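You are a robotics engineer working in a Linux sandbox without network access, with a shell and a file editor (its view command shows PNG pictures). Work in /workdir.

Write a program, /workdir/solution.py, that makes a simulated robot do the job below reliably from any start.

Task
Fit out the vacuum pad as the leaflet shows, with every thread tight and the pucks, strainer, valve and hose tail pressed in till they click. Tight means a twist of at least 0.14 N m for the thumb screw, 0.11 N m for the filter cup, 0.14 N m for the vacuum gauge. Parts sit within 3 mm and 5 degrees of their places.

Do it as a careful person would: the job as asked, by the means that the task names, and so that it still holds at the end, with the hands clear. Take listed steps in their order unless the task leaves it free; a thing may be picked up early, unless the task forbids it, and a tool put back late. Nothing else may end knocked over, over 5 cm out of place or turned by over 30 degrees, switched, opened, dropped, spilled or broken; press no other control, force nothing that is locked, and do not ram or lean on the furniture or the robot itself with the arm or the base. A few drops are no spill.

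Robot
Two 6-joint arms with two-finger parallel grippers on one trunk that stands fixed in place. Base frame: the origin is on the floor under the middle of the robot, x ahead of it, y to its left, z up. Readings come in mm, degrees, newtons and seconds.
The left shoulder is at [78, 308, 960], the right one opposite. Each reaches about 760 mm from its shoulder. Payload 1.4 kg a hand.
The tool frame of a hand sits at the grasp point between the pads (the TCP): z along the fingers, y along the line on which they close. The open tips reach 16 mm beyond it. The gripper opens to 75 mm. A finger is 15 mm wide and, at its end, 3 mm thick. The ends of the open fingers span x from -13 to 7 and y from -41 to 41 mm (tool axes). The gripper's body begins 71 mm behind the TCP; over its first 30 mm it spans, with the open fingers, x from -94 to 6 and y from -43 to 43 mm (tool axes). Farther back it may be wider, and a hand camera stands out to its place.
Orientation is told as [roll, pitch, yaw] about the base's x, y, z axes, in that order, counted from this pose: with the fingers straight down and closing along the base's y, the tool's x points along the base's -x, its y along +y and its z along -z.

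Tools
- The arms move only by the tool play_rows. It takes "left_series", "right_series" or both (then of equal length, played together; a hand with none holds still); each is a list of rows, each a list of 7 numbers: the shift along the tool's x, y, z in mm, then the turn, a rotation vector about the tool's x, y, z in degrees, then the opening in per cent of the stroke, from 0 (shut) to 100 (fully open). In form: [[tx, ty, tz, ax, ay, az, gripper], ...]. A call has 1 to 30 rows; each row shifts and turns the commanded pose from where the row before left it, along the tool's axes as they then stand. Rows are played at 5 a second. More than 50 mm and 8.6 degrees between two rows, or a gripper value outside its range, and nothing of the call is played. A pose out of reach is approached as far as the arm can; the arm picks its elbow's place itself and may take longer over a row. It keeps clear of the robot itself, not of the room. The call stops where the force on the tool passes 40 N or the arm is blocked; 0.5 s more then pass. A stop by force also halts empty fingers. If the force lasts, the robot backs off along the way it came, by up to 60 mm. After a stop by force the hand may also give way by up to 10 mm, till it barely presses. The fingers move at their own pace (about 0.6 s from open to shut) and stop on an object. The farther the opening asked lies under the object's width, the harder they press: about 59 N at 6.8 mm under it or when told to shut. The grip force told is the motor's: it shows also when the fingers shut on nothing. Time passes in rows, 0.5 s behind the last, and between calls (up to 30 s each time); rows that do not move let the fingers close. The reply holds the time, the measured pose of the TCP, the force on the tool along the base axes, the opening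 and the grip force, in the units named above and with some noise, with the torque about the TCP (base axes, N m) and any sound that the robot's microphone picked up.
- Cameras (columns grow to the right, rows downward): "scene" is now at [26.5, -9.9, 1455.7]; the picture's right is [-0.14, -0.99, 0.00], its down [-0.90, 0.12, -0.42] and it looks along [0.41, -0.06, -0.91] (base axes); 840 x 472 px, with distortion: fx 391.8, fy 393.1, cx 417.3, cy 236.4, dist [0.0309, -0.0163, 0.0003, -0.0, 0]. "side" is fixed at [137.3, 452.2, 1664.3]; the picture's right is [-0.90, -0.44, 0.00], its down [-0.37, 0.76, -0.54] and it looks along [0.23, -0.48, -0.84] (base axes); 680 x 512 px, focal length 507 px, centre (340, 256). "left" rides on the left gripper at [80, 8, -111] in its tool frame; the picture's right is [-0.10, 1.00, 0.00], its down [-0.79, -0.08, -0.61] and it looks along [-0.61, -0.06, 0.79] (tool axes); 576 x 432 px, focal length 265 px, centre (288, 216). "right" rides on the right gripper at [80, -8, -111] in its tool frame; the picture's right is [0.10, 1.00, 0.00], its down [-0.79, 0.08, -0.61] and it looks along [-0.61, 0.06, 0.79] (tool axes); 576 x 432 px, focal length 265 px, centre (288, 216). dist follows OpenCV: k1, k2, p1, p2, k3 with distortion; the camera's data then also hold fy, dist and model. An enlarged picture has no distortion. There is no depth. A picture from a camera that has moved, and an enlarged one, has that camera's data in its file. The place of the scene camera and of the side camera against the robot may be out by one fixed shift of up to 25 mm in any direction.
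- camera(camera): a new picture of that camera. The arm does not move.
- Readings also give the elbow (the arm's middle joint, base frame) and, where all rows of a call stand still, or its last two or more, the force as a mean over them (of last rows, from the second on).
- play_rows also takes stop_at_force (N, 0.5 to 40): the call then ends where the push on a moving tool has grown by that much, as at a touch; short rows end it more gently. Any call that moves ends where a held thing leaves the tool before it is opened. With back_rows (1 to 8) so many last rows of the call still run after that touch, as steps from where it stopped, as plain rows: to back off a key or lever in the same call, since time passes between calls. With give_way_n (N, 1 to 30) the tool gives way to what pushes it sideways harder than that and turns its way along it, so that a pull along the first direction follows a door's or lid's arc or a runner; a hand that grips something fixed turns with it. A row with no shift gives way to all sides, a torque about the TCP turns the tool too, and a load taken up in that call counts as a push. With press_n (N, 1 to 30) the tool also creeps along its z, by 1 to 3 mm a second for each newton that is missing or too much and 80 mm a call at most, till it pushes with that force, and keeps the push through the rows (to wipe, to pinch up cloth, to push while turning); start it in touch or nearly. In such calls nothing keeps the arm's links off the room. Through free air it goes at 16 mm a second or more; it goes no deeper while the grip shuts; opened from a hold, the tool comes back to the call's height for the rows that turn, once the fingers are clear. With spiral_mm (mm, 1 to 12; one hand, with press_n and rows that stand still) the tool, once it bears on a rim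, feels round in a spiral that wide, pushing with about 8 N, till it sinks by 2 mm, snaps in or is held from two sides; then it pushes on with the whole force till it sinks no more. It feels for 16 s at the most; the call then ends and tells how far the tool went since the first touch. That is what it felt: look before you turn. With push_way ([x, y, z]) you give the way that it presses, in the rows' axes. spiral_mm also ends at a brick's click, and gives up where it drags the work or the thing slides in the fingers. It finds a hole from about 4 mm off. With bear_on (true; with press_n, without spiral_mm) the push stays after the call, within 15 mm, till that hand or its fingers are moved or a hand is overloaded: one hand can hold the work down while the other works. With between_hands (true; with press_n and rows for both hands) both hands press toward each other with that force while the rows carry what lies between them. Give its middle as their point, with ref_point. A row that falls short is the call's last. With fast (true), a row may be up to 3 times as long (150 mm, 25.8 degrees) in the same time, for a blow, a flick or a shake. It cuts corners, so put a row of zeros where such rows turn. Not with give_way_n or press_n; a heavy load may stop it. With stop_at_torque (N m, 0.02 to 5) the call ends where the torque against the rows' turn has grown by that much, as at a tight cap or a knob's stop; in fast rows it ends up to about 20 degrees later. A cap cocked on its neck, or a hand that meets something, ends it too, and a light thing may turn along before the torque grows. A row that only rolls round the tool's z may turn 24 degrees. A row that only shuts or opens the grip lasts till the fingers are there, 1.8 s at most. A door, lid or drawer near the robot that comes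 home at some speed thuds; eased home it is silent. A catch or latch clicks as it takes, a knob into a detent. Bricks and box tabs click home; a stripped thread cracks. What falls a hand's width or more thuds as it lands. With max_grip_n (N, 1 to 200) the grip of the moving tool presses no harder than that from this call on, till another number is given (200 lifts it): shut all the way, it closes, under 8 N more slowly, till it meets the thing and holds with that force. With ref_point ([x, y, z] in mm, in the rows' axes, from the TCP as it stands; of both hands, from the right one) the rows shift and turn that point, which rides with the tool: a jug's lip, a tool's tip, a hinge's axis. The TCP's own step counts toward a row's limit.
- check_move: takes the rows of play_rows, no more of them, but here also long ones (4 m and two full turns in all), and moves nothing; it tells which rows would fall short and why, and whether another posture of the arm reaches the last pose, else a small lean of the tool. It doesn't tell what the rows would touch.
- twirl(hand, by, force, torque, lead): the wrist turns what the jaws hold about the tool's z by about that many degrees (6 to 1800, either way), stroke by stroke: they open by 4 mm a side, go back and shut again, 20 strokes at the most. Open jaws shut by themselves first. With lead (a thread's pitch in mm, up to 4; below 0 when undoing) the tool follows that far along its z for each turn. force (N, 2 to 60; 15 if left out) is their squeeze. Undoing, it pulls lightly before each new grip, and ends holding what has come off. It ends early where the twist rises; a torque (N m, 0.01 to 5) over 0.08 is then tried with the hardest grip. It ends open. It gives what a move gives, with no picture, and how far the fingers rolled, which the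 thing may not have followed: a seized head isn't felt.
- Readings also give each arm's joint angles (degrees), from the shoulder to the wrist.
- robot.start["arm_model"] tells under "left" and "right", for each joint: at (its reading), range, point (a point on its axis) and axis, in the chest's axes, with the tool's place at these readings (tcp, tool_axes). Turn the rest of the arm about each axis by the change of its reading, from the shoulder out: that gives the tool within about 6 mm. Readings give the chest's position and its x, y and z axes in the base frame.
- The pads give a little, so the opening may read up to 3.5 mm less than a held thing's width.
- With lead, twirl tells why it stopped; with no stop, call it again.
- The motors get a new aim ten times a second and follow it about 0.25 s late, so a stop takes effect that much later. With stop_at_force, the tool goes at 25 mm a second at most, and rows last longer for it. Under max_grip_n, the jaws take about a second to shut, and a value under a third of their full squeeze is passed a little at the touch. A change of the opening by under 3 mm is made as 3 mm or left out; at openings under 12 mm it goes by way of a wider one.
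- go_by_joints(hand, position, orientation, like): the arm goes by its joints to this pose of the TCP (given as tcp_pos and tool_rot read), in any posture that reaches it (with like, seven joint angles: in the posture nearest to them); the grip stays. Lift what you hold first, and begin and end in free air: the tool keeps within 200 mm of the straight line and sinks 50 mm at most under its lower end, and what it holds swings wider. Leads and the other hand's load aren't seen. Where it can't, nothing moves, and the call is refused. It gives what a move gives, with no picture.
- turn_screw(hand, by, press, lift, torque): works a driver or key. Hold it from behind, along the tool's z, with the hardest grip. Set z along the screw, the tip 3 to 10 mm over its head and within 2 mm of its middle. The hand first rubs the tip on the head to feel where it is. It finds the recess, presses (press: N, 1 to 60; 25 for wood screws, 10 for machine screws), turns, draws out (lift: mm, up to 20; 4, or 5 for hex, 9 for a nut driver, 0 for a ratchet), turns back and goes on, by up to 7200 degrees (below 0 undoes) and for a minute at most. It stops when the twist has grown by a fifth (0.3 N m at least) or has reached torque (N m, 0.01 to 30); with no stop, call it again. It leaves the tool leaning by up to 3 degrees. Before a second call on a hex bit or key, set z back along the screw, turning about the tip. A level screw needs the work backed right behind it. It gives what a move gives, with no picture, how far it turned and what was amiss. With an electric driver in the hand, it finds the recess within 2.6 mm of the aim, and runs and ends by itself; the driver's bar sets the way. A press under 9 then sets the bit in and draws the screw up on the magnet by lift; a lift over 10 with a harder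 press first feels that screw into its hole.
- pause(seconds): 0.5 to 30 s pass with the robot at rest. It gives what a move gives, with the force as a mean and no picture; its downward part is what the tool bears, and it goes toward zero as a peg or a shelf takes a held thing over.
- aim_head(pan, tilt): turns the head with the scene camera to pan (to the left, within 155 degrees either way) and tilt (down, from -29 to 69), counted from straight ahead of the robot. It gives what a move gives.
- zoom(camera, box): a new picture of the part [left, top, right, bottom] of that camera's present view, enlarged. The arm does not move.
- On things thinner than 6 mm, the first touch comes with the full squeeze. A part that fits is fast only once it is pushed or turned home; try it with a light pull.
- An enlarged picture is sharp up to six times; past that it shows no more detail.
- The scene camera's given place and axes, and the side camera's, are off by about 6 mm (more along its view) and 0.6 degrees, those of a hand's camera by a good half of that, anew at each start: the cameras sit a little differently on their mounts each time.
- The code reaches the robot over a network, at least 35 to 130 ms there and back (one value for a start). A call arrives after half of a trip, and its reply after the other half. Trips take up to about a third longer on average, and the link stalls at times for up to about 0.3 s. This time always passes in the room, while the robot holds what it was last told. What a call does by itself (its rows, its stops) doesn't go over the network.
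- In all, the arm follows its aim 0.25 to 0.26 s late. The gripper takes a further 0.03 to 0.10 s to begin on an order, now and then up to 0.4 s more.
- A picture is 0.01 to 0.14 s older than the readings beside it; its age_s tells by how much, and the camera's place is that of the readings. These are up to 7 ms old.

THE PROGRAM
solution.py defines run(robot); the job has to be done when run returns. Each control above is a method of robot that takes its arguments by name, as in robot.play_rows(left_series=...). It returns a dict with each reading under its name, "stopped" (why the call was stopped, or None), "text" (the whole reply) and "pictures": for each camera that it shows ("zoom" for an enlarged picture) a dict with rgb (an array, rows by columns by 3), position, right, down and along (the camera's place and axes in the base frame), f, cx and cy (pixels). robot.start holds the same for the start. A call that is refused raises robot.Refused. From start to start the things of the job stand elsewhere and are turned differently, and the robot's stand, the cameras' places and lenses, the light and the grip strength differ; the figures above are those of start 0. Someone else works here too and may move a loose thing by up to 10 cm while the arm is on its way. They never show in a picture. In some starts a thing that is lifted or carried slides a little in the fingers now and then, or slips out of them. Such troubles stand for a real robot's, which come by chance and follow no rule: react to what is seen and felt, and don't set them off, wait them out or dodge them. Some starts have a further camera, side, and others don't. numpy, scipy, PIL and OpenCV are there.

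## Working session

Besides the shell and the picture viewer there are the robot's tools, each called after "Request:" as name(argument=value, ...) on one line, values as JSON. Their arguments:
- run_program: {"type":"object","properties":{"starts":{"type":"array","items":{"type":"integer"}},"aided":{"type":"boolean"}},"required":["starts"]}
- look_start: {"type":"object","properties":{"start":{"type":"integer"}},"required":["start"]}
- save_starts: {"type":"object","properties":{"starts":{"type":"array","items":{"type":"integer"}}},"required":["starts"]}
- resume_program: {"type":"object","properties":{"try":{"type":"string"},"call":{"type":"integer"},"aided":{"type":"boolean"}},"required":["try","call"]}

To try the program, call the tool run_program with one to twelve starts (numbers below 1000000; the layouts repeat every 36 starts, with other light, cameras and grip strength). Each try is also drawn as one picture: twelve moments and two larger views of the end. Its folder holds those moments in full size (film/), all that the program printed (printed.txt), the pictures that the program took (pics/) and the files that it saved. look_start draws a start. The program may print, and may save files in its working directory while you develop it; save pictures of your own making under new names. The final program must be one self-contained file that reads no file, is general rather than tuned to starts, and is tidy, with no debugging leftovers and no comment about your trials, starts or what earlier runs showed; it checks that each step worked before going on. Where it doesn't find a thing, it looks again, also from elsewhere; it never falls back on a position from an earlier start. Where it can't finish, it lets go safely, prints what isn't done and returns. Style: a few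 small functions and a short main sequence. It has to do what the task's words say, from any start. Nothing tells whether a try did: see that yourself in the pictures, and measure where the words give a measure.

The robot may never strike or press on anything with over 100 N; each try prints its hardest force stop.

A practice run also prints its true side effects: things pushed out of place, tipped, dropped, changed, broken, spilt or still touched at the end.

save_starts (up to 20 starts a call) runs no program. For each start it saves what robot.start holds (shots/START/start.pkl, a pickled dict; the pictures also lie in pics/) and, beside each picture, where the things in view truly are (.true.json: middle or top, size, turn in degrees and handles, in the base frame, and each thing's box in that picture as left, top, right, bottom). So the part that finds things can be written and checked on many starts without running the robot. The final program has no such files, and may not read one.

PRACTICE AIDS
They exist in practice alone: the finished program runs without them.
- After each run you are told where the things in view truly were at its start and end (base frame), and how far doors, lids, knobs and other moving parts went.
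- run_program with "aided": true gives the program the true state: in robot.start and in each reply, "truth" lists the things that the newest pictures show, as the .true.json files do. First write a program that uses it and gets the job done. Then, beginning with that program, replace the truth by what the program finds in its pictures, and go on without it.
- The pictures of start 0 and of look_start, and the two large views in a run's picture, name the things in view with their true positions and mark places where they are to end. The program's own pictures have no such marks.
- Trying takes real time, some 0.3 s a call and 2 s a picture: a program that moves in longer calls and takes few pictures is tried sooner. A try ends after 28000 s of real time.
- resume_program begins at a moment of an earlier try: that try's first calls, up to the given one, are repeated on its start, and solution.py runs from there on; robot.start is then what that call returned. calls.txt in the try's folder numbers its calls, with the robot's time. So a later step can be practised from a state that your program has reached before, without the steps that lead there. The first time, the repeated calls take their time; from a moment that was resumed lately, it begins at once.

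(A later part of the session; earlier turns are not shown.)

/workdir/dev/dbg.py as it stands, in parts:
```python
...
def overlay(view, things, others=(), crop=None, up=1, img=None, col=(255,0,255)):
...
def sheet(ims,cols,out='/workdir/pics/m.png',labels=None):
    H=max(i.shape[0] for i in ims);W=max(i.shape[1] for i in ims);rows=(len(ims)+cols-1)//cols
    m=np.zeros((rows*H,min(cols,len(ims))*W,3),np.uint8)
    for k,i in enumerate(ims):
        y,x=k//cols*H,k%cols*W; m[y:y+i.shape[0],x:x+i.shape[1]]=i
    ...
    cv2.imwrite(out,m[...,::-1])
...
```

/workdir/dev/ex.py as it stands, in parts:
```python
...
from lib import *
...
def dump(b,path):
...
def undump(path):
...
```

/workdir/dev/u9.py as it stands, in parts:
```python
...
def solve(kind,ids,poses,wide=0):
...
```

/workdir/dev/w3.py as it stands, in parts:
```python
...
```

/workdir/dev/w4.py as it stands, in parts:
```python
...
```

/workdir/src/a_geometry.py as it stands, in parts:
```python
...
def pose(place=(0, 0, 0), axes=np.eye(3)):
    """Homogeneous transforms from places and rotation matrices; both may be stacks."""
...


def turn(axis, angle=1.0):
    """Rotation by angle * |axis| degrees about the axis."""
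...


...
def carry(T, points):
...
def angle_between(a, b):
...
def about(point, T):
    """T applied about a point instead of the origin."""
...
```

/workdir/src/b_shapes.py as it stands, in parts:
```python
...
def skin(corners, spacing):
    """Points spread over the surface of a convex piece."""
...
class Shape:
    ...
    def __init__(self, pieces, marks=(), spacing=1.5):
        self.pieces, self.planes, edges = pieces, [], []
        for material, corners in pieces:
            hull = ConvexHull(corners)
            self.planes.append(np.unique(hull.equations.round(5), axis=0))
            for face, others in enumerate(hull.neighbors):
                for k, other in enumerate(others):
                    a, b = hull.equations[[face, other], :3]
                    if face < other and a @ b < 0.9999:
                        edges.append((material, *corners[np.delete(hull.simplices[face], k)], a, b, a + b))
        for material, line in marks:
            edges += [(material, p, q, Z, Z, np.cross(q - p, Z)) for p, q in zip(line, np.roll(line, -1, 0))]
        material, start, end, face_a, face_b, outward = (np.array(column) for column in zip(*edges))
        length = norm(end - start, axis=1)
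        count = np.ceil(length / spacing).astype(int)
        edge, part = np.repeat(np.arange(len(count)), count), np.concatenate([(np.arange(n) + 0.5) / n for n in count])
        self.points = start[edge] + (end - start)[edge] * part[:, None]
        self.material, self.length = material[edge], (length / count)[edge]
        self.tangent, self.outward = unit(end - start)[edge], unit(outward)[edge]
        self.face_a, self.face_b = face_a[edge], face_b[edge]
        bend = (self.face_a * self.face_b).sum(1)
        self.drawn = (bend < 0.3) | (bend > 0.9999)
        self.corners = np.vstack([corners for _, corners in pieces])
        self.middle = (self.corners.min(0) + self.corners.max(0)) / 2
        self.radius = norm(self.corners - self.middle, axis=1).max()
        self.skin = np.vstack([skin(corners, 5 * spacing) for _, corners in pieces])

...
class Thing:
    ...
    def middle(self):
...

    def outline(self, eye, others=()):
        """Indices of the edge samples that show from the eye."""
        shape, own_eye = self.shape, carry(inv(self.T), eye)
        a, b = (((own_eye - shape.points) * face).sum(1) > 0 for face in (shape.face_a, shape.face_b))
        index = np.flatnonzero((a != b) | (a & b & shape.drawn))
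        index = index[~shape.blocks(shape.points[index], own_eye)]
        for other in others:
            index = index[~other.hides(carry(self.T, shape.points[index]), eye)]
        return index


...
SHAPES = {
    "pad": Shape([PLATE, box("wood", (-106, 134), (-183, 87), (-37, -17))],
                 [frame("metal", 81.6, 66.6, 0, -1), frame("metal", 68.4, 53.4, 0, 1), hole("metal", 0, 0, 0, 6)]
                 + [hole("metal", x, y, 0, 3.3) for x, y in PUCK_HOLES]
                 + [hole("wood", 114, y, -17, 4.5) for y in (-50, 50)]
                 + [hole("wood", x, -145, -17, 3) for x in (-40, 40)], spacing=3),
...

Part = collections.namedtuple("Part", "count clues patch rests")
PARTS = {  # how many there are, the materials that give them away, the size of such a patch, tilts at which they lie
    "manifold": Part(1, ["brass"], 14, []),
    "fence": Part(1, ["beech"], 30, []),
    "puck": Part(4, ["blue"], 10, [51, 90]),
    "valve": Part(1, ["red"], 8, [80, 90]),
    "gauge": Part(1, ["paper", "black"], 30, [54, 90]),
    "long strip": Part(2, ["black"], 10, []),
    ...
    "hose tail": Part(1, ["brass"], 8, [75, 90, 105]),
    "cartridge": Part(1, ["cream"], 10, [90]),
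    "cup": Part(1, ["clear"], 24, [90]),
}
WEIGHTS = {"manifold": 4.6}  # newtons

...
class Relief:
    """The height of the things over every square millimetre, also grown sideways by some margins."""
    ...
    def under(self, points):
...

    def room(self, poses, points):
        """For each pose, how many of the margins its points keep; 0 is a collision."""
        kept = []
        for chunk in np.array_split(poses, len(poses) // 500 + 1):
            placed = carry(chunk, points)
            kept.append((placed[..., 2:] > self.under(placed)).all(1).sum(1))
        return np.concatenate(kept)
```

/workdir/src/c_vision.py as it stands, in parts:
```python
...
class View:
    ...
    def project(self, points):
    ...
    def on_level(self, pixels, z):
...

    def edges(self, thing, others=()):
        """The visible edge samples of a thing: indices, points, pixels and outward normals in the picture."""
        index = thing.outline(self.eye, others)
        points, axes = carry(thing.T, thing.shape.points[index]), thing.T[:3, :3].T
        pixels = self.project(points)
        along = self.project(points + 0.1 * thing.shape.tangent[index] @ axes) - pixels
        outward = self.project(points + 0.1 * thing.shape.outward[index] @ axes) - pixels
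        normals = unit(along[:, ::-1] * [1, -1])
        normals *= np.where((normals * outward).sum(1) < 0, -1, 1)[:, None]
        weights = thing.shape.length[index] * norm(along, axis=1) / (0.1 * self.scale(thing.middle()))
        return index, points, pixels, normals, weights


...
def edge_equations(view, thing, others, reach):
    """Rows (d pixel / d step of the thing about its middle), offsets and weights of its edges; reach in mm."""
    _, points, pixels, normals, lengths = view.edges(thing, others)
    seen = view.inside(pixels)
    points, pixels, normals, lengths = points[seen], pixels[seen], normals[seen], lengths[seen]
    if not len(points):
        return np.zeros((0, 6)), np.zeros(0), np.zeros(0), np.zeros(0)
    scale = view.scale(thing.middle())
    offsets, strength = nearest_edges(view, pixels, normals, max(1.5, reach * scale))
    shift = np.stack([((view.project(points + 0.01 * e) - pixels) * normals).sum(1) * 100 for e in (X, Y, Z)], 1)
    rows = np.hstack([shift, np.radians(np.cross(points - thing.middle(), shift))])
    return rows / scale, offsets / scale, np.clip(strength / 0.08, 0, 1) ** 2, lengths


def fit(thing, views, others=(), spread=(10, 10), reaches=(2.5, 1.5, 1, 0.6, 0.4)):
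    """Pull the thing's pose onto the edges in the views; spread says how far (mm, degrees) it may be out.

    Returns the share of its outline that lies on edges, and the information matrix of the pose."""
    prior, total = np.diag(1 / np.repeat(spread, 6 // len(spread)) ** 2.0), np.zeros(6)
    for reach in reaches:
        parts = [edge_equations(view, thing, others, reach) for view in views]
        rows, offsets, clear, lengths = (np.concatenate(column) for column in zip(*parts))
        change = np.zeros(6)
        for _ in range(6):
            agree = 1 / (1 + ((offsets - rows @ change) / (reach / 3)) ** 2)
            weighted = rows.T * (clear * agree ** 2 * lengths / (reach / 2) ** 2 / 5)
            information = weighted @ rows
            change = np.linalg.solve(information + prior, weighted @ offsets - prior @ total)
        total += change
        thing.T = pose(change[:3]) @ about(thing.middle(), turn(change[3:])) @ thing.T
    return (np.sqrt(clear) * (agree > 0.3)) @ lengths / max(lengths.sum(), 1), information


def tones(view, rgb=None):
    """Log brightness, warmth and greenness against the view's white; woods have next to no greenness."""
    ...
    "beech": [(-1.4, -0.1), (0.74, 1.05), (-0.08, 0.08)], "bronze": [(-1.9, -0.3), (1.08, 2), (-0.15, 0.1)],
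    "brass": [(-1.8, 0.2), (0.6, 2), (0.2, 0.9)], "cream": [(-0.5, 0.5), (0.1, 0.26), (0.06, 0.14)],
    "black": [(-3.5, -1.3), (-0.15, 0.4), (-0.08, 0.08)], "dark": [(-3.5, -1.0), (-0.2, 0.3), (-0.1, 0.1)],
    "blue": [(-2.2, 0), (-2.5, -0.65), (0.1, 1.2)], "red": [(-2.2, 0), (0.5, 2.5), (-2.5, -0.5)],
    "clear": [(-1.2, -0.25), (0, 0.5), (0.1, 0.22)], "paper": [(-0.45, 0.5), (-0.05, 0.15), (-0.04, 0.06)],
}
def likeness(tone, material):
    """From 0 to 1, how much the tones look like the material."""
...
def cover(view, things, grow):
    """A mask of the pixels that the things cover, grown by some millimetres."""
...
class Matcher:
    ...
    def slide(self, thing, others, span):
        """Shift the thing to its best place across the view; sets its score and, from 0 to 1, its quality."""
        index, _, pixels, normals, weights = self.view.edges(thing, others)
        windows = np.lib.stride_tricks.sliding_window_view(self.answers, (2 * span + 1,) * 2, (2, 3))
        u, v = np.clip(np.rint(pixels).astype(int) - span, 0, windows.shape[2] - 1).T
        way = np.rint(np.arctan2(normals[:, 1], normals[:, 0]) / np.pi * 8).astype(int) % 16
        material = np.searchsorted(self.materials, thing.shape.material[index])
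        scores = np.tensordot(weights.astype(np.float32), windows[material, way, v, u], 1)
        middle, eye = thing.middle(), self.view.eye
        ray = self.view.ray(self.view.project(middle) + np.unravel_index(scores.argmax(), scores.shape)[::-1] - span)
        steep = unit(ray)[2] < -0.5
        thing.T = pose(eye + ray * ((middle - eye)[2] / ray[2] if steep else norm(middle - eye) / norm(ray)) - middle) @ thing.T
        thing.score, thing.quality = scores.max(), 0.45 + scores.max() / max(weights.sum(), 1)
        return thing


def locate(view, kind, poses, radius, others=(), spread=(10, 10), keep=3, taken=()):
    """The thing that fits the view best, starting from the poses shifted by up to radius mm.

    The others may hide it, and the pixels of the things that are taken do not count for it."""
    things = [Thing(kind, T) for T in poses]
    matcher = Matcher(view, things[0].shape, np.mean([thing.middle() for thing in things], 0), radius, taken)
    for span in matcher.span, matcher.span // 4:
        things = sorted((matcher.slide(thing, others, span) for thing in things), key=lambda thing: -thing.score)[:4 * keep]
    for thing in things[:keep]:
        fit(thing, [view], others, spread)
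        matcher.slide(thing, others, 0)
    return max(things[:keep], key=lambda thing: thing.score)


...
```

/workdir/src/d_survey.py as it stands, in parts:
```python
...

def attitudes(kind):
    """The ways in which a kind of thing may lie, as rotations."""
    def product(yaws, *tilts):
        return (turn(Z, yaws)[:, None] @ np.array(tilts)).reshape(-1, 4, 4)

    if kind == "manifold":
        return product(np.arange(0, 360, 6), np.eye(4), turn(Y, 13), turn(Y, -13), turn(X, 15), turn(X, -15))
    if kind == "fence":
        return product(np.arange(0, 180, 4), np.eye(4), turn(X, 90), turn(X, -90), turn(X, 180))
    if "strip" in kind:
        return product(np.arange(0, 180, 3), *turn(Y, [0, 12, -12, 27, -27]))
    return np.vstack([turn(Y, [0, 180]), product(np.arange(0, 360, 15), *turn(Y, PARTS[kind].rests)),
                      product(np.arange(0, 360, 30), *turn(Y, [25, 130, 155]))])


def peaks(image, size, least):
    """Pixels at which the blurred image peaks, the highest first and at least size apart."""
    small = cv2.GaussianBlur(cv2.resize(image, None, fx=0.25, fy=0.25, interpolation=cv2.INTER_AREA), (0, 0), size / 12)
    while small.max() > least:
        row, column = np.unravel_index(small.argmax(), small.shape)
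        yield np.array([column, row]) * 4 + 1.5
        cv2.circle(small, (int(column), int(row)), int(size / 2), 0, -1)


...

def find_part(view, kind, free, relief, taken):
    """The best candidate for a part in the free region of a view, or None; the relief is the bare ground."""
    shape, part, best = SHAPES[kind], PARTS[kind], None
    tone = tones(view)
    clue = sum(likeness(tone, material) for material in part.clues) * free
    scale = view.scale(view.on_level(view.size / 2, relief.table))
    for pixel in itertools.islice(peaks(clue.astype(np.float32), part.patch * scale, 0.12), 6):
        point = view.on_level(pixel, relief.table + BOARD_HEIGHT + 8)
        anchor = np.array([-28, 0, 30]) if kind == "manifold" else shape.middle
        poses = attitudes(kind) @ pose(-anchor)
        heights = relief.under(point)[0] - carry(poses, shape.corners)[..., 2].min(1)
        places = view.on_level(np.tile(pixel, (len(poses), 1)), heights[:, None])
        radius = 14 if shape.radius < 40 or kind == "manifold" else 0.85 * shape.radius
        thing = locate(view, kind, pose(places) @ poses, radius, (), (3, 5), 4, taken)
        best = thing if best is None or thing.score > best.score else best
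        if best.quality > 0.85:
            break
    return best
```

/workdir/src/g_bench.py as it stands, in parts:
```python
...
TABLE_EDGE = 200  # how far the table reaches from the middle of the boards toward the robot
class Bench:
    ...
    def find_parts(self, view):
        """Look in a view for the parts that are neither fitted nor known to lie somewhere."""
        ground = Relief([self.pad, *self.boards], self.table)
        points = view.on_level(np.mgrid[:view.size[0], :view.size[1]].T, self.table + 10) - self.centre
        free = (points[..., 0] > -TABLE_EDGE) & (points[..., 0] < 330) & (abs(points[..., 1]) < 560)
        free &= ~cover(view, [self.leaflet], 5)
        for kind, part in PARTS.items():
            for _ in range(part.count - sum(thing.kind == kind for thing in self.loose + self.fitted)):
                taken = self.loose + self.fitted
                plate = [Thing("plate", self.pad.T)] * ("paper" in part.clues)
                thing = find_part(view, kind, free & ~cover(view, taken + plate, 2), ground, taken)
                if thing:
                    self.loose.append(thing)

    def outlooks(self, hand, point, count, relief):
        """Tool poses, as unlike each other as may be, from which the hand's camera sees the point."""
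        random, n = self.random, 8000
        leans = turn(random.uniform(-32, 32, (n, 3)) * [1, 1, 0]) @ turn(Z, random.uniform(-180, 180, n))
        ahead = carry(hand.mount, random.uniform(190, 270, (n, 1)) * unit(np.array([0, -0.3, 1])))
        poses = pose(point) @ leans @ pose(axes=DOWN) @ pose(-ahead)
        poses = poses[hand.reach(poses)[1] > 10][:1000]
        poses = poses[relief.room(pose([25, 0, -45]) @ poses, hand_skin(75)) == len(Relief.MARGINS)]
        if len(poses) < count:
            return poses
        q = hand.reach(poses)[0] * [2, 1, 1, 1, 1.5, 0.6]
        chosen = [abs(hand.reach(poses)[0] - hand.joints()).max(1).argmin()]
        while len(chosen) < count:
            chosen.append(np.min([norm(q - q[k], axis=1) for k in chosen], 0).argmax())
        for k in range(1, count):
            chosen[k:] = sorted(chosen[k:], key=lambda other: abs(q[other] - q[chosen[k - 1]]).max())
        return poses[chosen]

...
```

```bash
cd /workdir && cp -r src dev/src_ctx4 && python3 - <<'E'
import re
def sub(f,a,b,n=1):
    s=open(f).read(); assert s.count(a)>=1,(f,a); open(f,'w').write(s.replace(a,b,n))
f='src/b_shapes.py'
sub(f,'''        bend = (self.face_a * self.face_b).sum(1)
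        self.drawn = (bend < 0.3) | (bend > 0.9999)
''','''        bend = (self.face_a * self.face_b).sum(1)
        self.drawn = (bend < 0.3) | (bend > 0.9999)
        self.rim = ~self.drawn & (bend < 0.75) & (np.maximum(abs(self.face_a[:, 2]), abs(self.face_b[:, 2])) > 0.99)
''')
sub(f,'''    def outline(self, eye, others=()):
        """Indices of the edge samples that show from the eye."""
        shape, own_eye = self.shape, carry(inv(self.T), eye)
        a, b = (((own_eye - shape.points) * face).sum(1) > 0 for face in (shape.face_a, shape.face_b))
        index = np.flatnonzero((a != b) | (a & b & shape.drawn))
''','''    def outline(self, eye, others=(), rims=False):
        """Indices of the edge samples that show from the eye, with or without the soft rims of round faces."""
        shape, own_eye = self.shape, carry(inv(self.T), eye)
        a, b = (((own_eye - shape.points) * face).sum(1) > 0 for face in (shape.face_a, shape.face_b))
        index = np.flatnonzero((a != b) | (a & b & shape.drawn) | (rims & shape.rim & (a & b | (shape.material == "clear"))))
''')
sub(f,'''    def room(self, poses, points):''','''    def sink(self, poses, points, eye):
        """The poses, each moved along the eye's line of sight to the lowest place that is free for its points."""
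        placed = carry(poses, points)
        rays = placed.mean(1) - eye
        heights = self.table + np.array([0, 6, 12, 18, 20, 28, 37, 50])[:, None] - placed[..., 2].min(1)
        shifts = rays * (heights / rays[:, 2])[..., None]
        placed = placed + shifts[:, :, None]
        buried = (placed[..., 2] < self.under(placed)[..., 0] - 3).mean(-1)
        return pose(shifts[np.maximum(buried, 0.1).argmin(0), np.arange(len(poses))]) @ poses

    def room(self, poses, points):''')
f='src/c_vision.py'
sub(f,'''    def edges(self, thing, others=()):''','''    def edges(self, thing, others=(), rims=False):''')
sub(f,'''thing.outline(self.eye, others)''','''thing.outline(self.eye, others, rims)''')
sub(f,'''self.view.edges(thing, others)
        windows''','''self.view.edges(thing, others, True)
        windows''')
sub(f,'''def fit(thing, views, others=(), spread=(10, 10), reaches=(2.5, 1.5, 1, 0.6, 0.4)):
    """Pull the thing's pose onto the edges in the views; spread says how far (mm, degrees) it may be out.

    Returns the share of its outline that lies on edges, and the information matrix of the pose."""
    prior, total = np.diag(1 / np.repeat(spread, 6 // len(spread)) ** 2.0), np.zeros(6)
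    for reach in reaches:
        parts = [edge_equations(view, thing, others, reach) for view in views]
        rows, offsets, clear, lengths = (np.concatenate(column) for column in zip(*parts))
        change = np.zeros(6)
        for _ in range(6):
            agree = 1 / (1 + ((offsets - rows @ change) / (reach / 3)) ** 2)
            weighted = rows.T * (clear * agree ** 2 * lengths / (reach / 2) ** 2 / 5)
            information = weighted @ rows
            change = np.linalg.solve(information + prior, weighted @ offsets - prior @ total)
        total += change
        thing.T = pose(change[:3]) @ about(thing.middle(), turn(change[3:])) @ thing.T
    return (np.sqrt(clear) * (agree > 0.3)) @ lengths / max(lengths.sum(), 1), information
''','''def fit(thing, view, others, spread, axes=np.eye(3)):
    """Pull the thing's pose onto the edges in the view; spread says how far (mm, degrees) it may be out on the axes."""
    scaled = np.kron(np.eye(2), axes) / np.repeat(spread, 6 // len(spread))
    prior, total = scaled @ scaled.T, np.zeros(6)
    for reach in 2.5, 1.5, 1, 0.6, 0.4:
        rows, offsets, weights = edge_equations(view, thing, others, reach)
        change = np.zeros(6)
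        for _ in range(6):
            agree = 1 / (1 + ((offsets - rows @ change) / (reach / 3)) ** 2)
            weighted = rows.T * (weights * agree ** 2 / (reach / 2) ** 2 / 5)
            change = np.linalg.solve(weighted @ rows + prior, weighted @ offsets - prior @ total)
        total += change
        thing.T = pose(change[:3]) @ about(thing.middle(), turn(change[3:])) @ thing.T
''')
sub(f,"return np.zeros((0, 6)), np.zeros(0), np.zeros(0), np.zeros(0)","return np.zeros((0, 6)), np.zeros(0), np.zeros(0)")
sub(f,"np.clip(strength / 0.08, 0, 1) ** 2, lengths","np.clip(strength / 0.08, 0, 1) ** 2 * lengths")
sub(f,"spread=(10, 10), keep=3, taken=()):","spread=(10, 10), keep=3, taken=(), axes=np.eye(3)):")
sub(f,"fit(thing, [view], others, spread)","fit(thing, view, others, spread, axes)")
f='src/d_survey.py'
s=open(f).read()
i=s.index('def attitudes'); j=s.index('def peaks')
s=s[:i]+'''def attitudes(kind, leaning=False):
    """The ways in which a kind of thing may lie, as rotations; a round one may also be leaning on something."""
    def product(yaws, *tilts):
        return (turn(Z, yaws)[:, None] @ np.array(tilts)).reshape(-1, 4, 4)

    if kind == "manifold":
        return product(np.arange(0, 360, 6), np.eye(4), turn(Y, 13), turn(Y, -13), turn(X, 15), turn(X, -15))
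    if kind == "fence":
        return product(np.arange(0, 180, 4), np.eye(4), turn(X, 90), turn(X, -90))
    if "strip" in kind:
        return product(np.arange(0, 180, 3), *turn(Y, [0, 14, -14, 30, -30]))
    return np.vstack([turn(Y, [0, 180]), product(np.arange(0, 360, 15), *turn(Y, PARTS[kind].rests))]
                     + [product(np.arange(0, 360, 24), *turn(Y, [20, 38, 68, 112, 135, 158]))] * leaning)


'''+s[j:]
i=s.index('def find_part')
s=s[:i]+'''def find_part(view, kind, free, ground, relief, taken):
    """The best candidate for a part in the free region of a view, or None; the relief is that of the ground."""
    shape, part, best = SHAPES[kind], PARTS[kind], None
    tone = tones(view)
    clue = sum(likeness(tone, material) for material in part.clues) * free
    scale = view.scale(view.on_level(view.size / 2, relief.table))
    for pixel in itertools.islice(peaks(clue.astype(np.float32), part.patch * scale, 0.12), 6):
        anchor = np.array([-28, 0, 30]) if kind == "manifold" else shape.middle
        poses = pose(view.on_level(pixel, relief.table + 20)) @ attitudes(kind) @ pose(-anchor)
        if shape.radius > 40:
            poses = [locate(view, kind, poses, 14 if kind == "manifold" else 0.85 * shape.radius, (), (3, 5), 4, taken).T]
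        poses = relief.sink(np.array(poses), shape.skin, view.eye)
        if shape.corners[:, 2].min() < -8:
            poses = np.vstack([poses, relief.sink(poses[:1], shape.skin[shape.skin[:, 2] >= 0], view.eye)])
        thing = locate(view, kind, poses, 14, ground, (3, 5), 4, taken)
        best = thing if best is None or thing.score > best.score else best
        if best.quality > 0.8:
            break
    return best


'''
open(f,'w').write(s)
f='src/g_bench.py'
sub(f,'''        ground = Relief([self.pad, *self.boards], self.table)
''','''        ground = [self.pad, *self.boards]
        relief = Relief(ground + self.fitted, self.table)
''')
sub(f,'''        free &= ~cover(view, [self.leaflet], 5)
''','''        free &= ~cover(view, [self.leaflet], 5) & (cv2.erode(view.rgb.max(2), np.ones((9, 9))) > 0)
''')
sub(f,"taken + plate, 2), ground, taken)","taken + plate, 2), ground, relief, taken)")
E
python3 build.py; export OMP_NUM_THREADS=1; (python3 dev/w3.py pics/a.png 0 1 2 3 4 5 6 7 & python3 dev/w3.py pics/b.png 8 9 10 11 12 13 14 15; wait)
```

```text
0 25.9; 1 17.7; 2 26.5; 3 24.3; 4 22.6; 5 22.6; 6 27.3; 7 22.6; 8 22.0; 9 26.4; 10 23.2; 11 17.4; 12 26.9; 13 24.0; 14 27.3; 15 18.1; 
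```

View /workdir/pics/a.png

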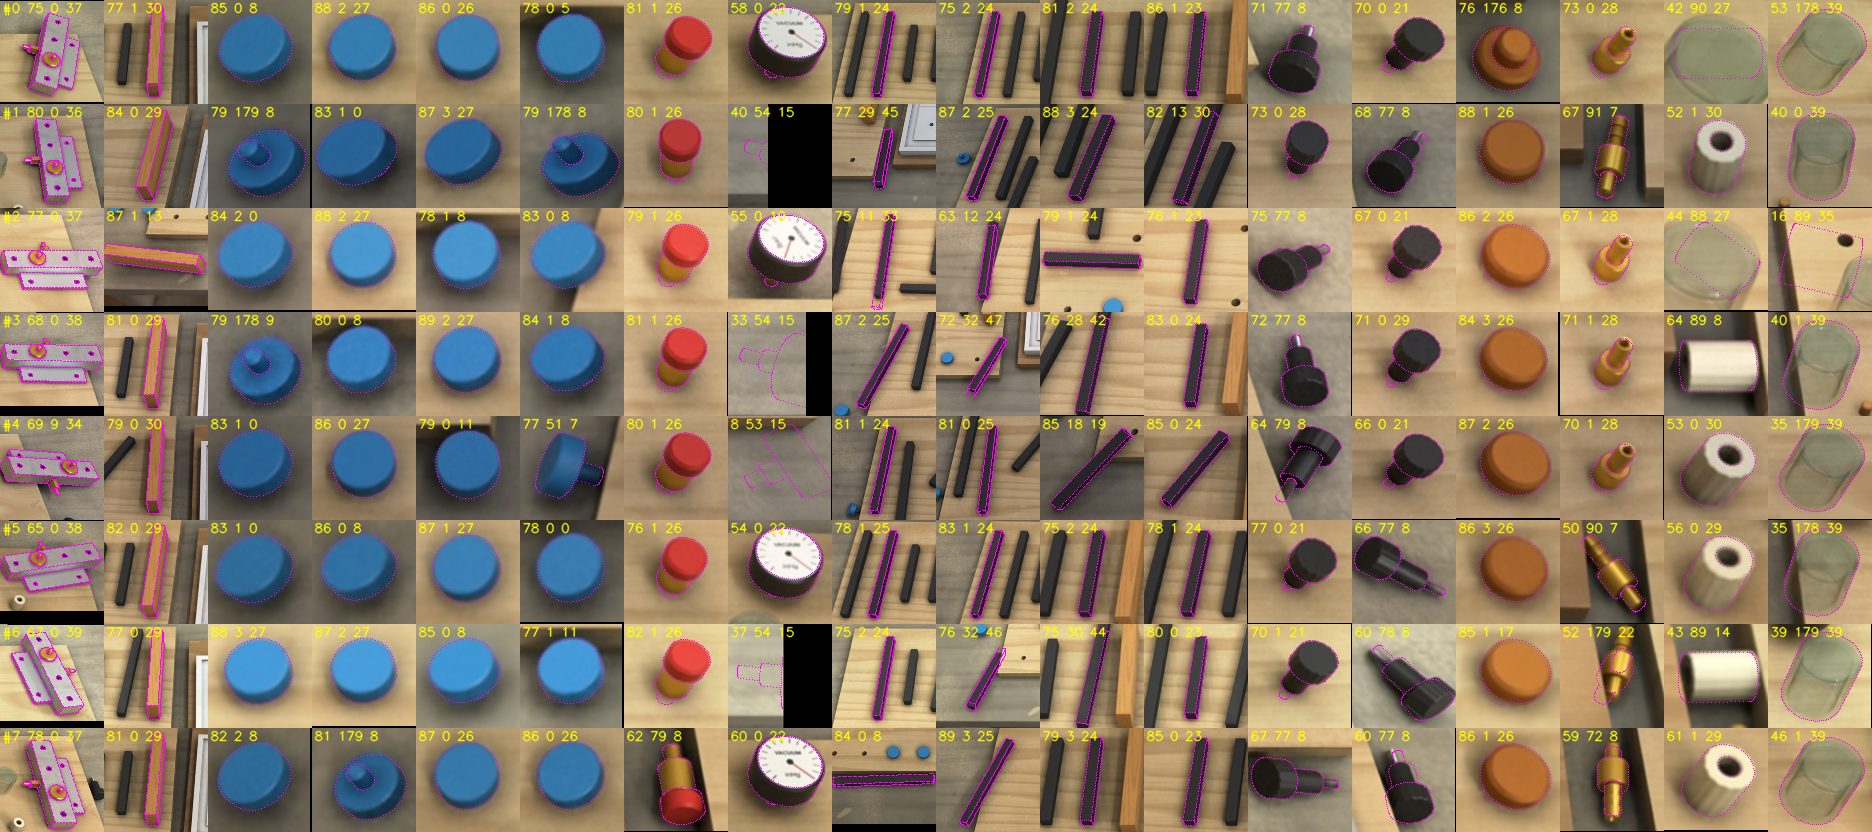

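View /workdir/pics/b.png

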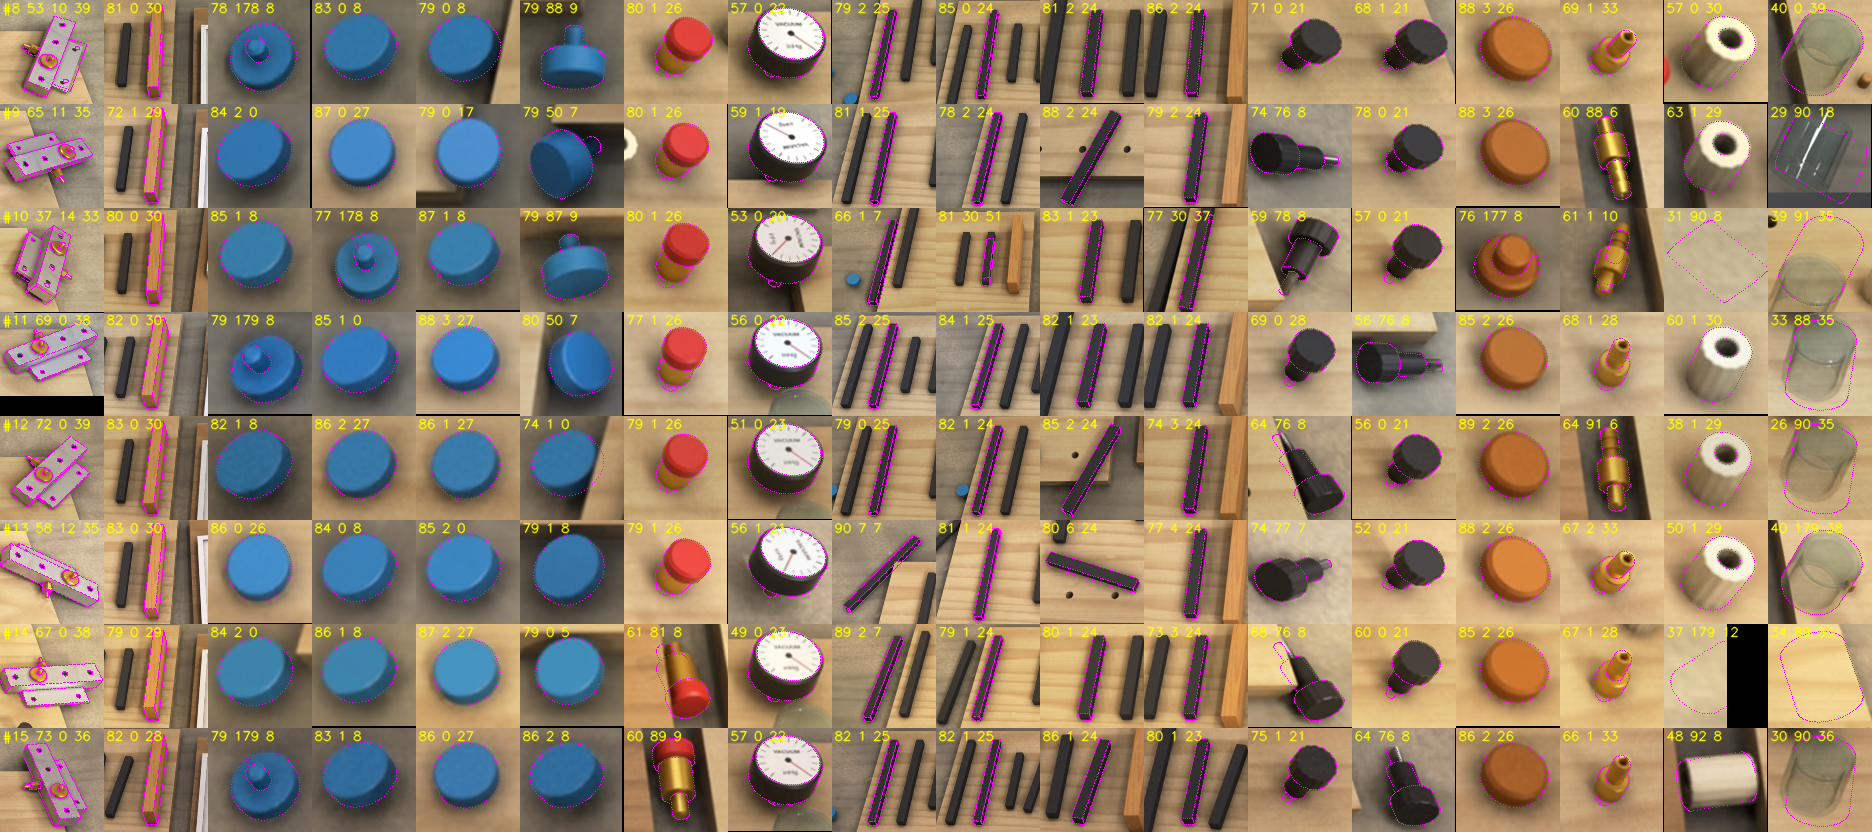

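```bash
cd /workdir && cat > dev/w5.py <<'E'
from w4 import *
def rel(v,scale):
    t=tones(v); sm=cv2.resize(t,None,fx=.125,fy=.125,interpolation=cv2.INTER_AREA)
    med=cv2.medianBlur(np.clip(sm*[50,120,400]+128,0,255).astype(np.uint8),int(90*scale/8)|1)
    return t-cv2.resize(((med-128.)/[50,120,400]).astype(np.float32),tuple(v.size))
ims=[]
for s in range(16):
    b=undump(f'dev/ck/d{s}.pkl'); v=b.view; sc=v.scale(b.centre); r=rel(v,sc); t=tones(v)
    P=v.on_level(np.mgrid[:v.size[0],:v.size[1]].T,b.table+5)-b.centre
    free=(P[...,0]>-195)&(P[...,0]<330)&(abs(P[...,1])<560)&~cover(v,[b.leaflet],5)&(cv2.erode(v.rgb.max(2),np.ones((9,9)))>0)
    free&=~cover(v,[x for x in b.loose if x.kind not in('cup','cartridge') and x.quality>.5]+[Thing('plate',b.pad.T)],3)
    cl={'filter cartridge':(np.clip(r@[1,-.5,0]/.4,0,1)*np.exp(-((t[...,1]-t[...,1].clip(0,.3))/.06)**2),12),'filter cup':(np.clip(r@[0,-.2,1]/.09,0,1)*(abs(r[...,0])<.6),30)}
    o=[]
    for n,(c,sz) in cl.items():
        p=v.project([q for m,q,_,_ in placed(b,s) if m==n][0]); pk=list(itertools.islice(peaks((c*free).astype(np.float32),sz*sc,.05),40))
        d=[k for k,x in enumerate(pk) if norm(x-p)<25*sc]; o.append((d[:1],len(pk)))
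    print(s,o)
    if s in(1,4,10): ims+=[cv2.resize(np.clip(v.rgb*(.5+.5*free[...,None]),0,255).astype(np.uint8),(640,420))]+[cv2.resize((np.dstack([c*free]*3)*255).astype(np.uint8),(640,420)) for c,_ in cl.values()]
sheet(ims,3)
E
OMP_NUM_THREADS=1 python3 dev/w5.py
```

```text
0 [([4], 40), ([0], 40)]
1 [([1], 40), ([0], 40)]
2 [([4], 40), ([0], 40)]
3 [([1], 40), ([0], 40)]
4 [([2], 40), ([0], 40)]
5 [([3], 40), ([0], 40)]
6 [([1], 40), ([0], 40)]
7 [([0], 40), ([0], 40)]
8 [([3], 40), ([0], 40)]
9 [([13], 40), ([0], 40)]
10 [([5], 40), ([1], 40)]
11 [([13], 40), ([0], 40)]
12 [([0], 40), ([0], 40)]
13 [([4], 40), ([0], 40)]
14 [([2], 40), ([0], 40)]
15 [([0], 40), ([0], 40)]
```

View /workdir/pics/m.png

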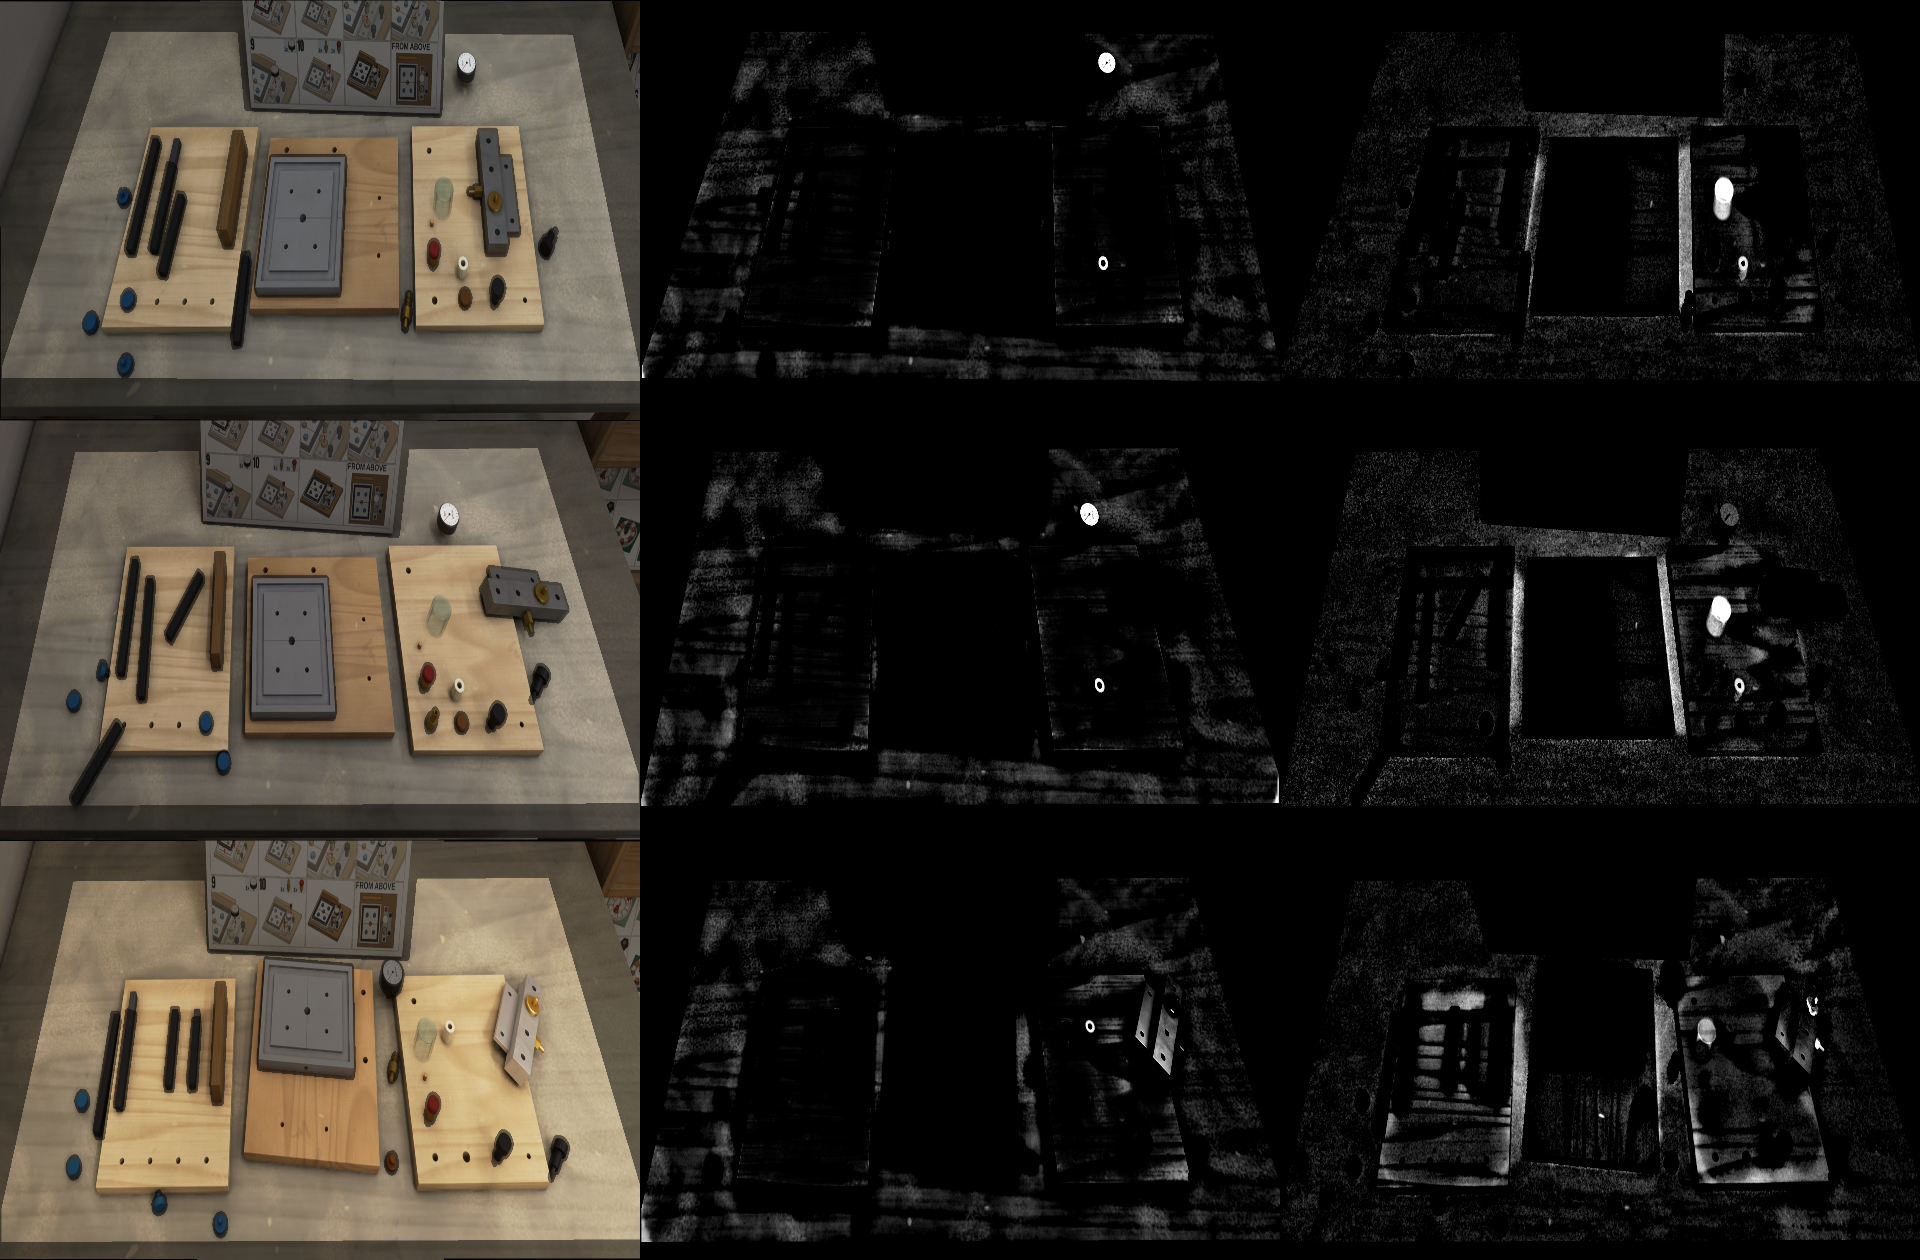

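```bash
cd /workdir && python3 - <<'E'
def sub(f,a,b,n=1):
    s=open(f).read(); assert s.count(a)>=1,(f,a); open(f,'w').write(s.replace(a,b,n))
f='src/b_shapes.py'
sub(f,'''"gauge": Part(1, ["paper", "black"], 30''','''"gauge": Part(1, ["whiter", "black"], 30''')
sub(f,'''Part(1, ["cream"], 10''','''Part(1, ["whiter"], 12''')
sub(f,'''Part(1, ["clear"], 24''','''Part(1, ["greener"], 30''')
sub(f,'''    def room(self, poses, points):''','''    def bears(self, poses, points):
        """Whether, in each pose, the points rest on something on all sides of their middle."""
        placed = carry(poses, points)
        touching = placed[..., 2] < self.under(placed)[..., 3] + 4
        spans = (placed - placed.mean(1, keepdims=True)) @ turn(Z, np.arange(0, 360, 30))[:, :3, 0].T
        return ((spans > -8) & touching[..., None]).any(1).all(1)

    def room(self, poses, points):''')
f='src/c_vision.py'
sub(f,'''"cream": [(-0.5, 0.5), (0.1, 0.26), (0.06, 0.14)]''','''"cream": [(-0.7, 0.6), (0, 0.5), (0, 0.16)]''')
sub(f,'''"clear": [(-1.2, -0.25), (0, 0.5), (0.1, 0.22)]''','''"clear": [(-2, 0.3), (-0.2, 0.55), (0.02, 0.3)]''')
f='src/d_survey.py'
s=open(f).read()
i=s.index('def find_part')
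s=s[:i]+'''def clue_maps(view, scale):
    """For each clue to a part, from 0 to 1 how much each pixel shows it; scale in pixels to a millimetre."""
    tone, gain = tones(view), np.float32([50, 120, 400])
    small = cv2.resize(tone, None, fx=0.25 / scale, fy=0.25 / scale, interpolation=cv2.INTER_AREA)
    around = cv2.medianBlur(np.clip(small * gain + 128, 0, 255).astype(np.uint8), 21)
    bright, warm, green = np.moveaxis(tone - cv2.resize((around - np.float32(128)) / gain, tuple(view.size)), -1, 0)
    return {"whiter": np.clip((bright - warm / 2 - 0.2) / 0.3, 0, 1) * (tone[..., 1] < 0.33),
            "greener": np.clip((green - warm / 5) / 0.09, 0, 1) * (abs(bright) < 0.6),
            **{material: likeness(tone, material) for material in ("brass", "beech", "blue", "red", "black", "bronze")}}


def resting_poses(kind, point, relief, eye):
    """The poses in which a part may rest on the relief if the eye sees its middle at the point."""
    shape = SHAPES[kind]
    poses = relief.sink(pose(point) @ attitudes(kind) @ pose(-shape.middle), shape.skin, eye)
    if shape.radius > 40:
        borne = relief.bears(poses, shape.skin)
        poses = poses[borne] if borne.any() else poses
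    in_holder = relief.sink(poses[:1], shape.skin[shape.skin[:, 2] >= 0], eye)
    return np.vstack([poses, in_holder]) if shape.corners[:, 2].min() < -8 else poses


def find_part(view, kind, clue, ground, relief, taken):
    """The best candidate for a part where a view shows its clue, or None; the relief is that of the ground."""
    shape, best = SHAPES[kind], None
    size = PARTS[kind].patch * view.scale(view.on_level(view.size / 2, relief.table))
    for _ in range(8):
        pixel = next(peaks(clue, size, 0.08), None)
        if pixel is None or best and best.quality > PARTS[kind].sure:
            break
        point = view.on_level(pixel, relief.table + 20)
        if shape.radius > 40:
            point = locate(view, kind, pose(point) @ attitudes(kind) @ pose(-shape.middle), 0.8 * shape.radius, taken=taken).middle()
        thing = locate(view, kind, resting_poses(kind, point, relief, view.eye), 14, ground, (3, 4), 4, taken)
        best = thing if best is None or thing.score > best.score else best
        clue = cv2.circle(clue * ~cover(view, [thing], 3), pixel.astype(int).tolist(), int(size), 0, -1)
    return best


'''
open(f,'w').write(s)
f='src/b_shapes.py'
s=open(f).read()
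i=s.index('Part = coll'); j=s.index('WEIGHTS =')
s=s[:i]+'''# how many there are, what gives them away, the size of such a patch, the quality of a sure match, tilts at which they lie
Part = collections.namedtuple("Part", "count clues patch sure rests")
PARTS = {
    "manifold": Part(1, ["brass"], 14, 0.62, []),
    "fence": Part(1, ["beech"], 30, 0.72, []),
    "puck": Part(4, ["blue"], 10, 0.7, [51, 90]),
    "valve": Part(1, ["red"], 8, 0.55, [80, 90]),
    "long strip": Part(2, ["black"], 10, 0.8, []),
    "short strip": Part(2, ["black"], 10, 0.76, []),
    "gauge": Part(1, ["whiter", "black"], 30, 0.52, [54, 90]),
    "screw": Part(2, ["black"], 14, 0.62, [78, 90]),
    "strainer": Part(1, ["bronze"], 10, 0.72, [64, 90]),
    "hose tail": Part(1, ["brass"], 8, 0.62, [75, 90, 105]),
    "cartridge": Part(1, ["whiter"], 12, 0.6, [90]),
    "cup": Part(1, ["greener"], 30, 0.5, [90]),
}
'''+s[j:]
open(f,'w').write(s)
f='src/g_bench.py'
s=open(f).read()
i=s.index('        points = view.on_level(np.mgrid'); j=s.index('    def outlooks')
s=s[:i]+'''        points = view.on_level(np.mgrid[:view.size[0], :view.size[1]].T, self.table + 5) - self.centre
        free = (points[..., 0] > 5 - TABLE_EDGE) & (points[..., 0] < 330) & (abs(points[..., 1]) < 560)
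        free &= ~cover(view, [self.leaflet], 5) & (cv2.erode(view.rgb.max(2), np.ones((9, 9))) > 0)
        maps = clue_maps(view, view.scale(self.centre))
        maps["whiter"] *= ~cover(view, [Thing("plate", self.pad.T)], 2)
        for kind, part in PARTS.items():
            for _ in range(part.count - sum(thing.kind == kind for thing in self.loose + self.fitted)):
                taken = self.loose + self.fitted
                clue = sum(maps[name] for name in part.clues) * (free & ~cover(view, taken, 2))
                thing = find_part(view, kind, clue, ground, relief, taken)
                if thing:
                    self.loose.append(thing)

'''+s[j:]
open(f,'w').write(s)
E
cat > dev/w3.py <<'E'
from ex import *
ims=[];lab=[]; K=['manifold','long strip','short strip','gauge','screw','hose tail','cartridge','cup']
for s in map(int,sys.argv[2:]):
    b=undump(f'dev/ck/b{s}.pkl'); t0=time.process_time(); b.loose=[]; b.find_parts(b.view); v=b.view; print(s,round(time.process_time()-t0,1),end='; '); dump(b,f'dev/ck/d{s}.pkl')
    for kind in K:
        ts=[t for t in b.loose if t.kind==kind]
        for i in range(PARTS[kind].count):
            if i>=len(ts): ims.append(np.zeros((5,5,3),np.uint8)); lab.append('none'); continue
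            th=ts[i]; ims.append(overlay(v,[th],crop=(th.middle(),th.shape.radius+4),up=84)); lab.append('%d %d %d'%(100*th.quality,angle_between(th.T[:3,2],Z),th.middle()[2]-b.table))
sheet(ims,22,out=sys.argv[1],labels=lab)
E
python3 build.py; export OMP_NUM_THREADS=1; (python3 dev/w3.py pics/a.png 0 1 2 3 4 5 6 7 & python3 dev/w3.py pics/b.png 8 9 10 11 12 13 14 15; wait); python3 -c "
import cv2,numpy as np; cv2.imwrite('pics/m.png',np.vstack([cv2.imread('pics/a.png'),cv2.imread('pics/b.png')]))"
```

```text
0 17.9; 1 14.4; 2 21.9; 3 22.2; 4 22.4; 5 21.1; 6 23.9; 7 17.3; 8 11.0; 9 15.9; 10 26.8; 11 20.6; 12 23.3; 13 21.5; 14 25.8; 15 17.6; 
```

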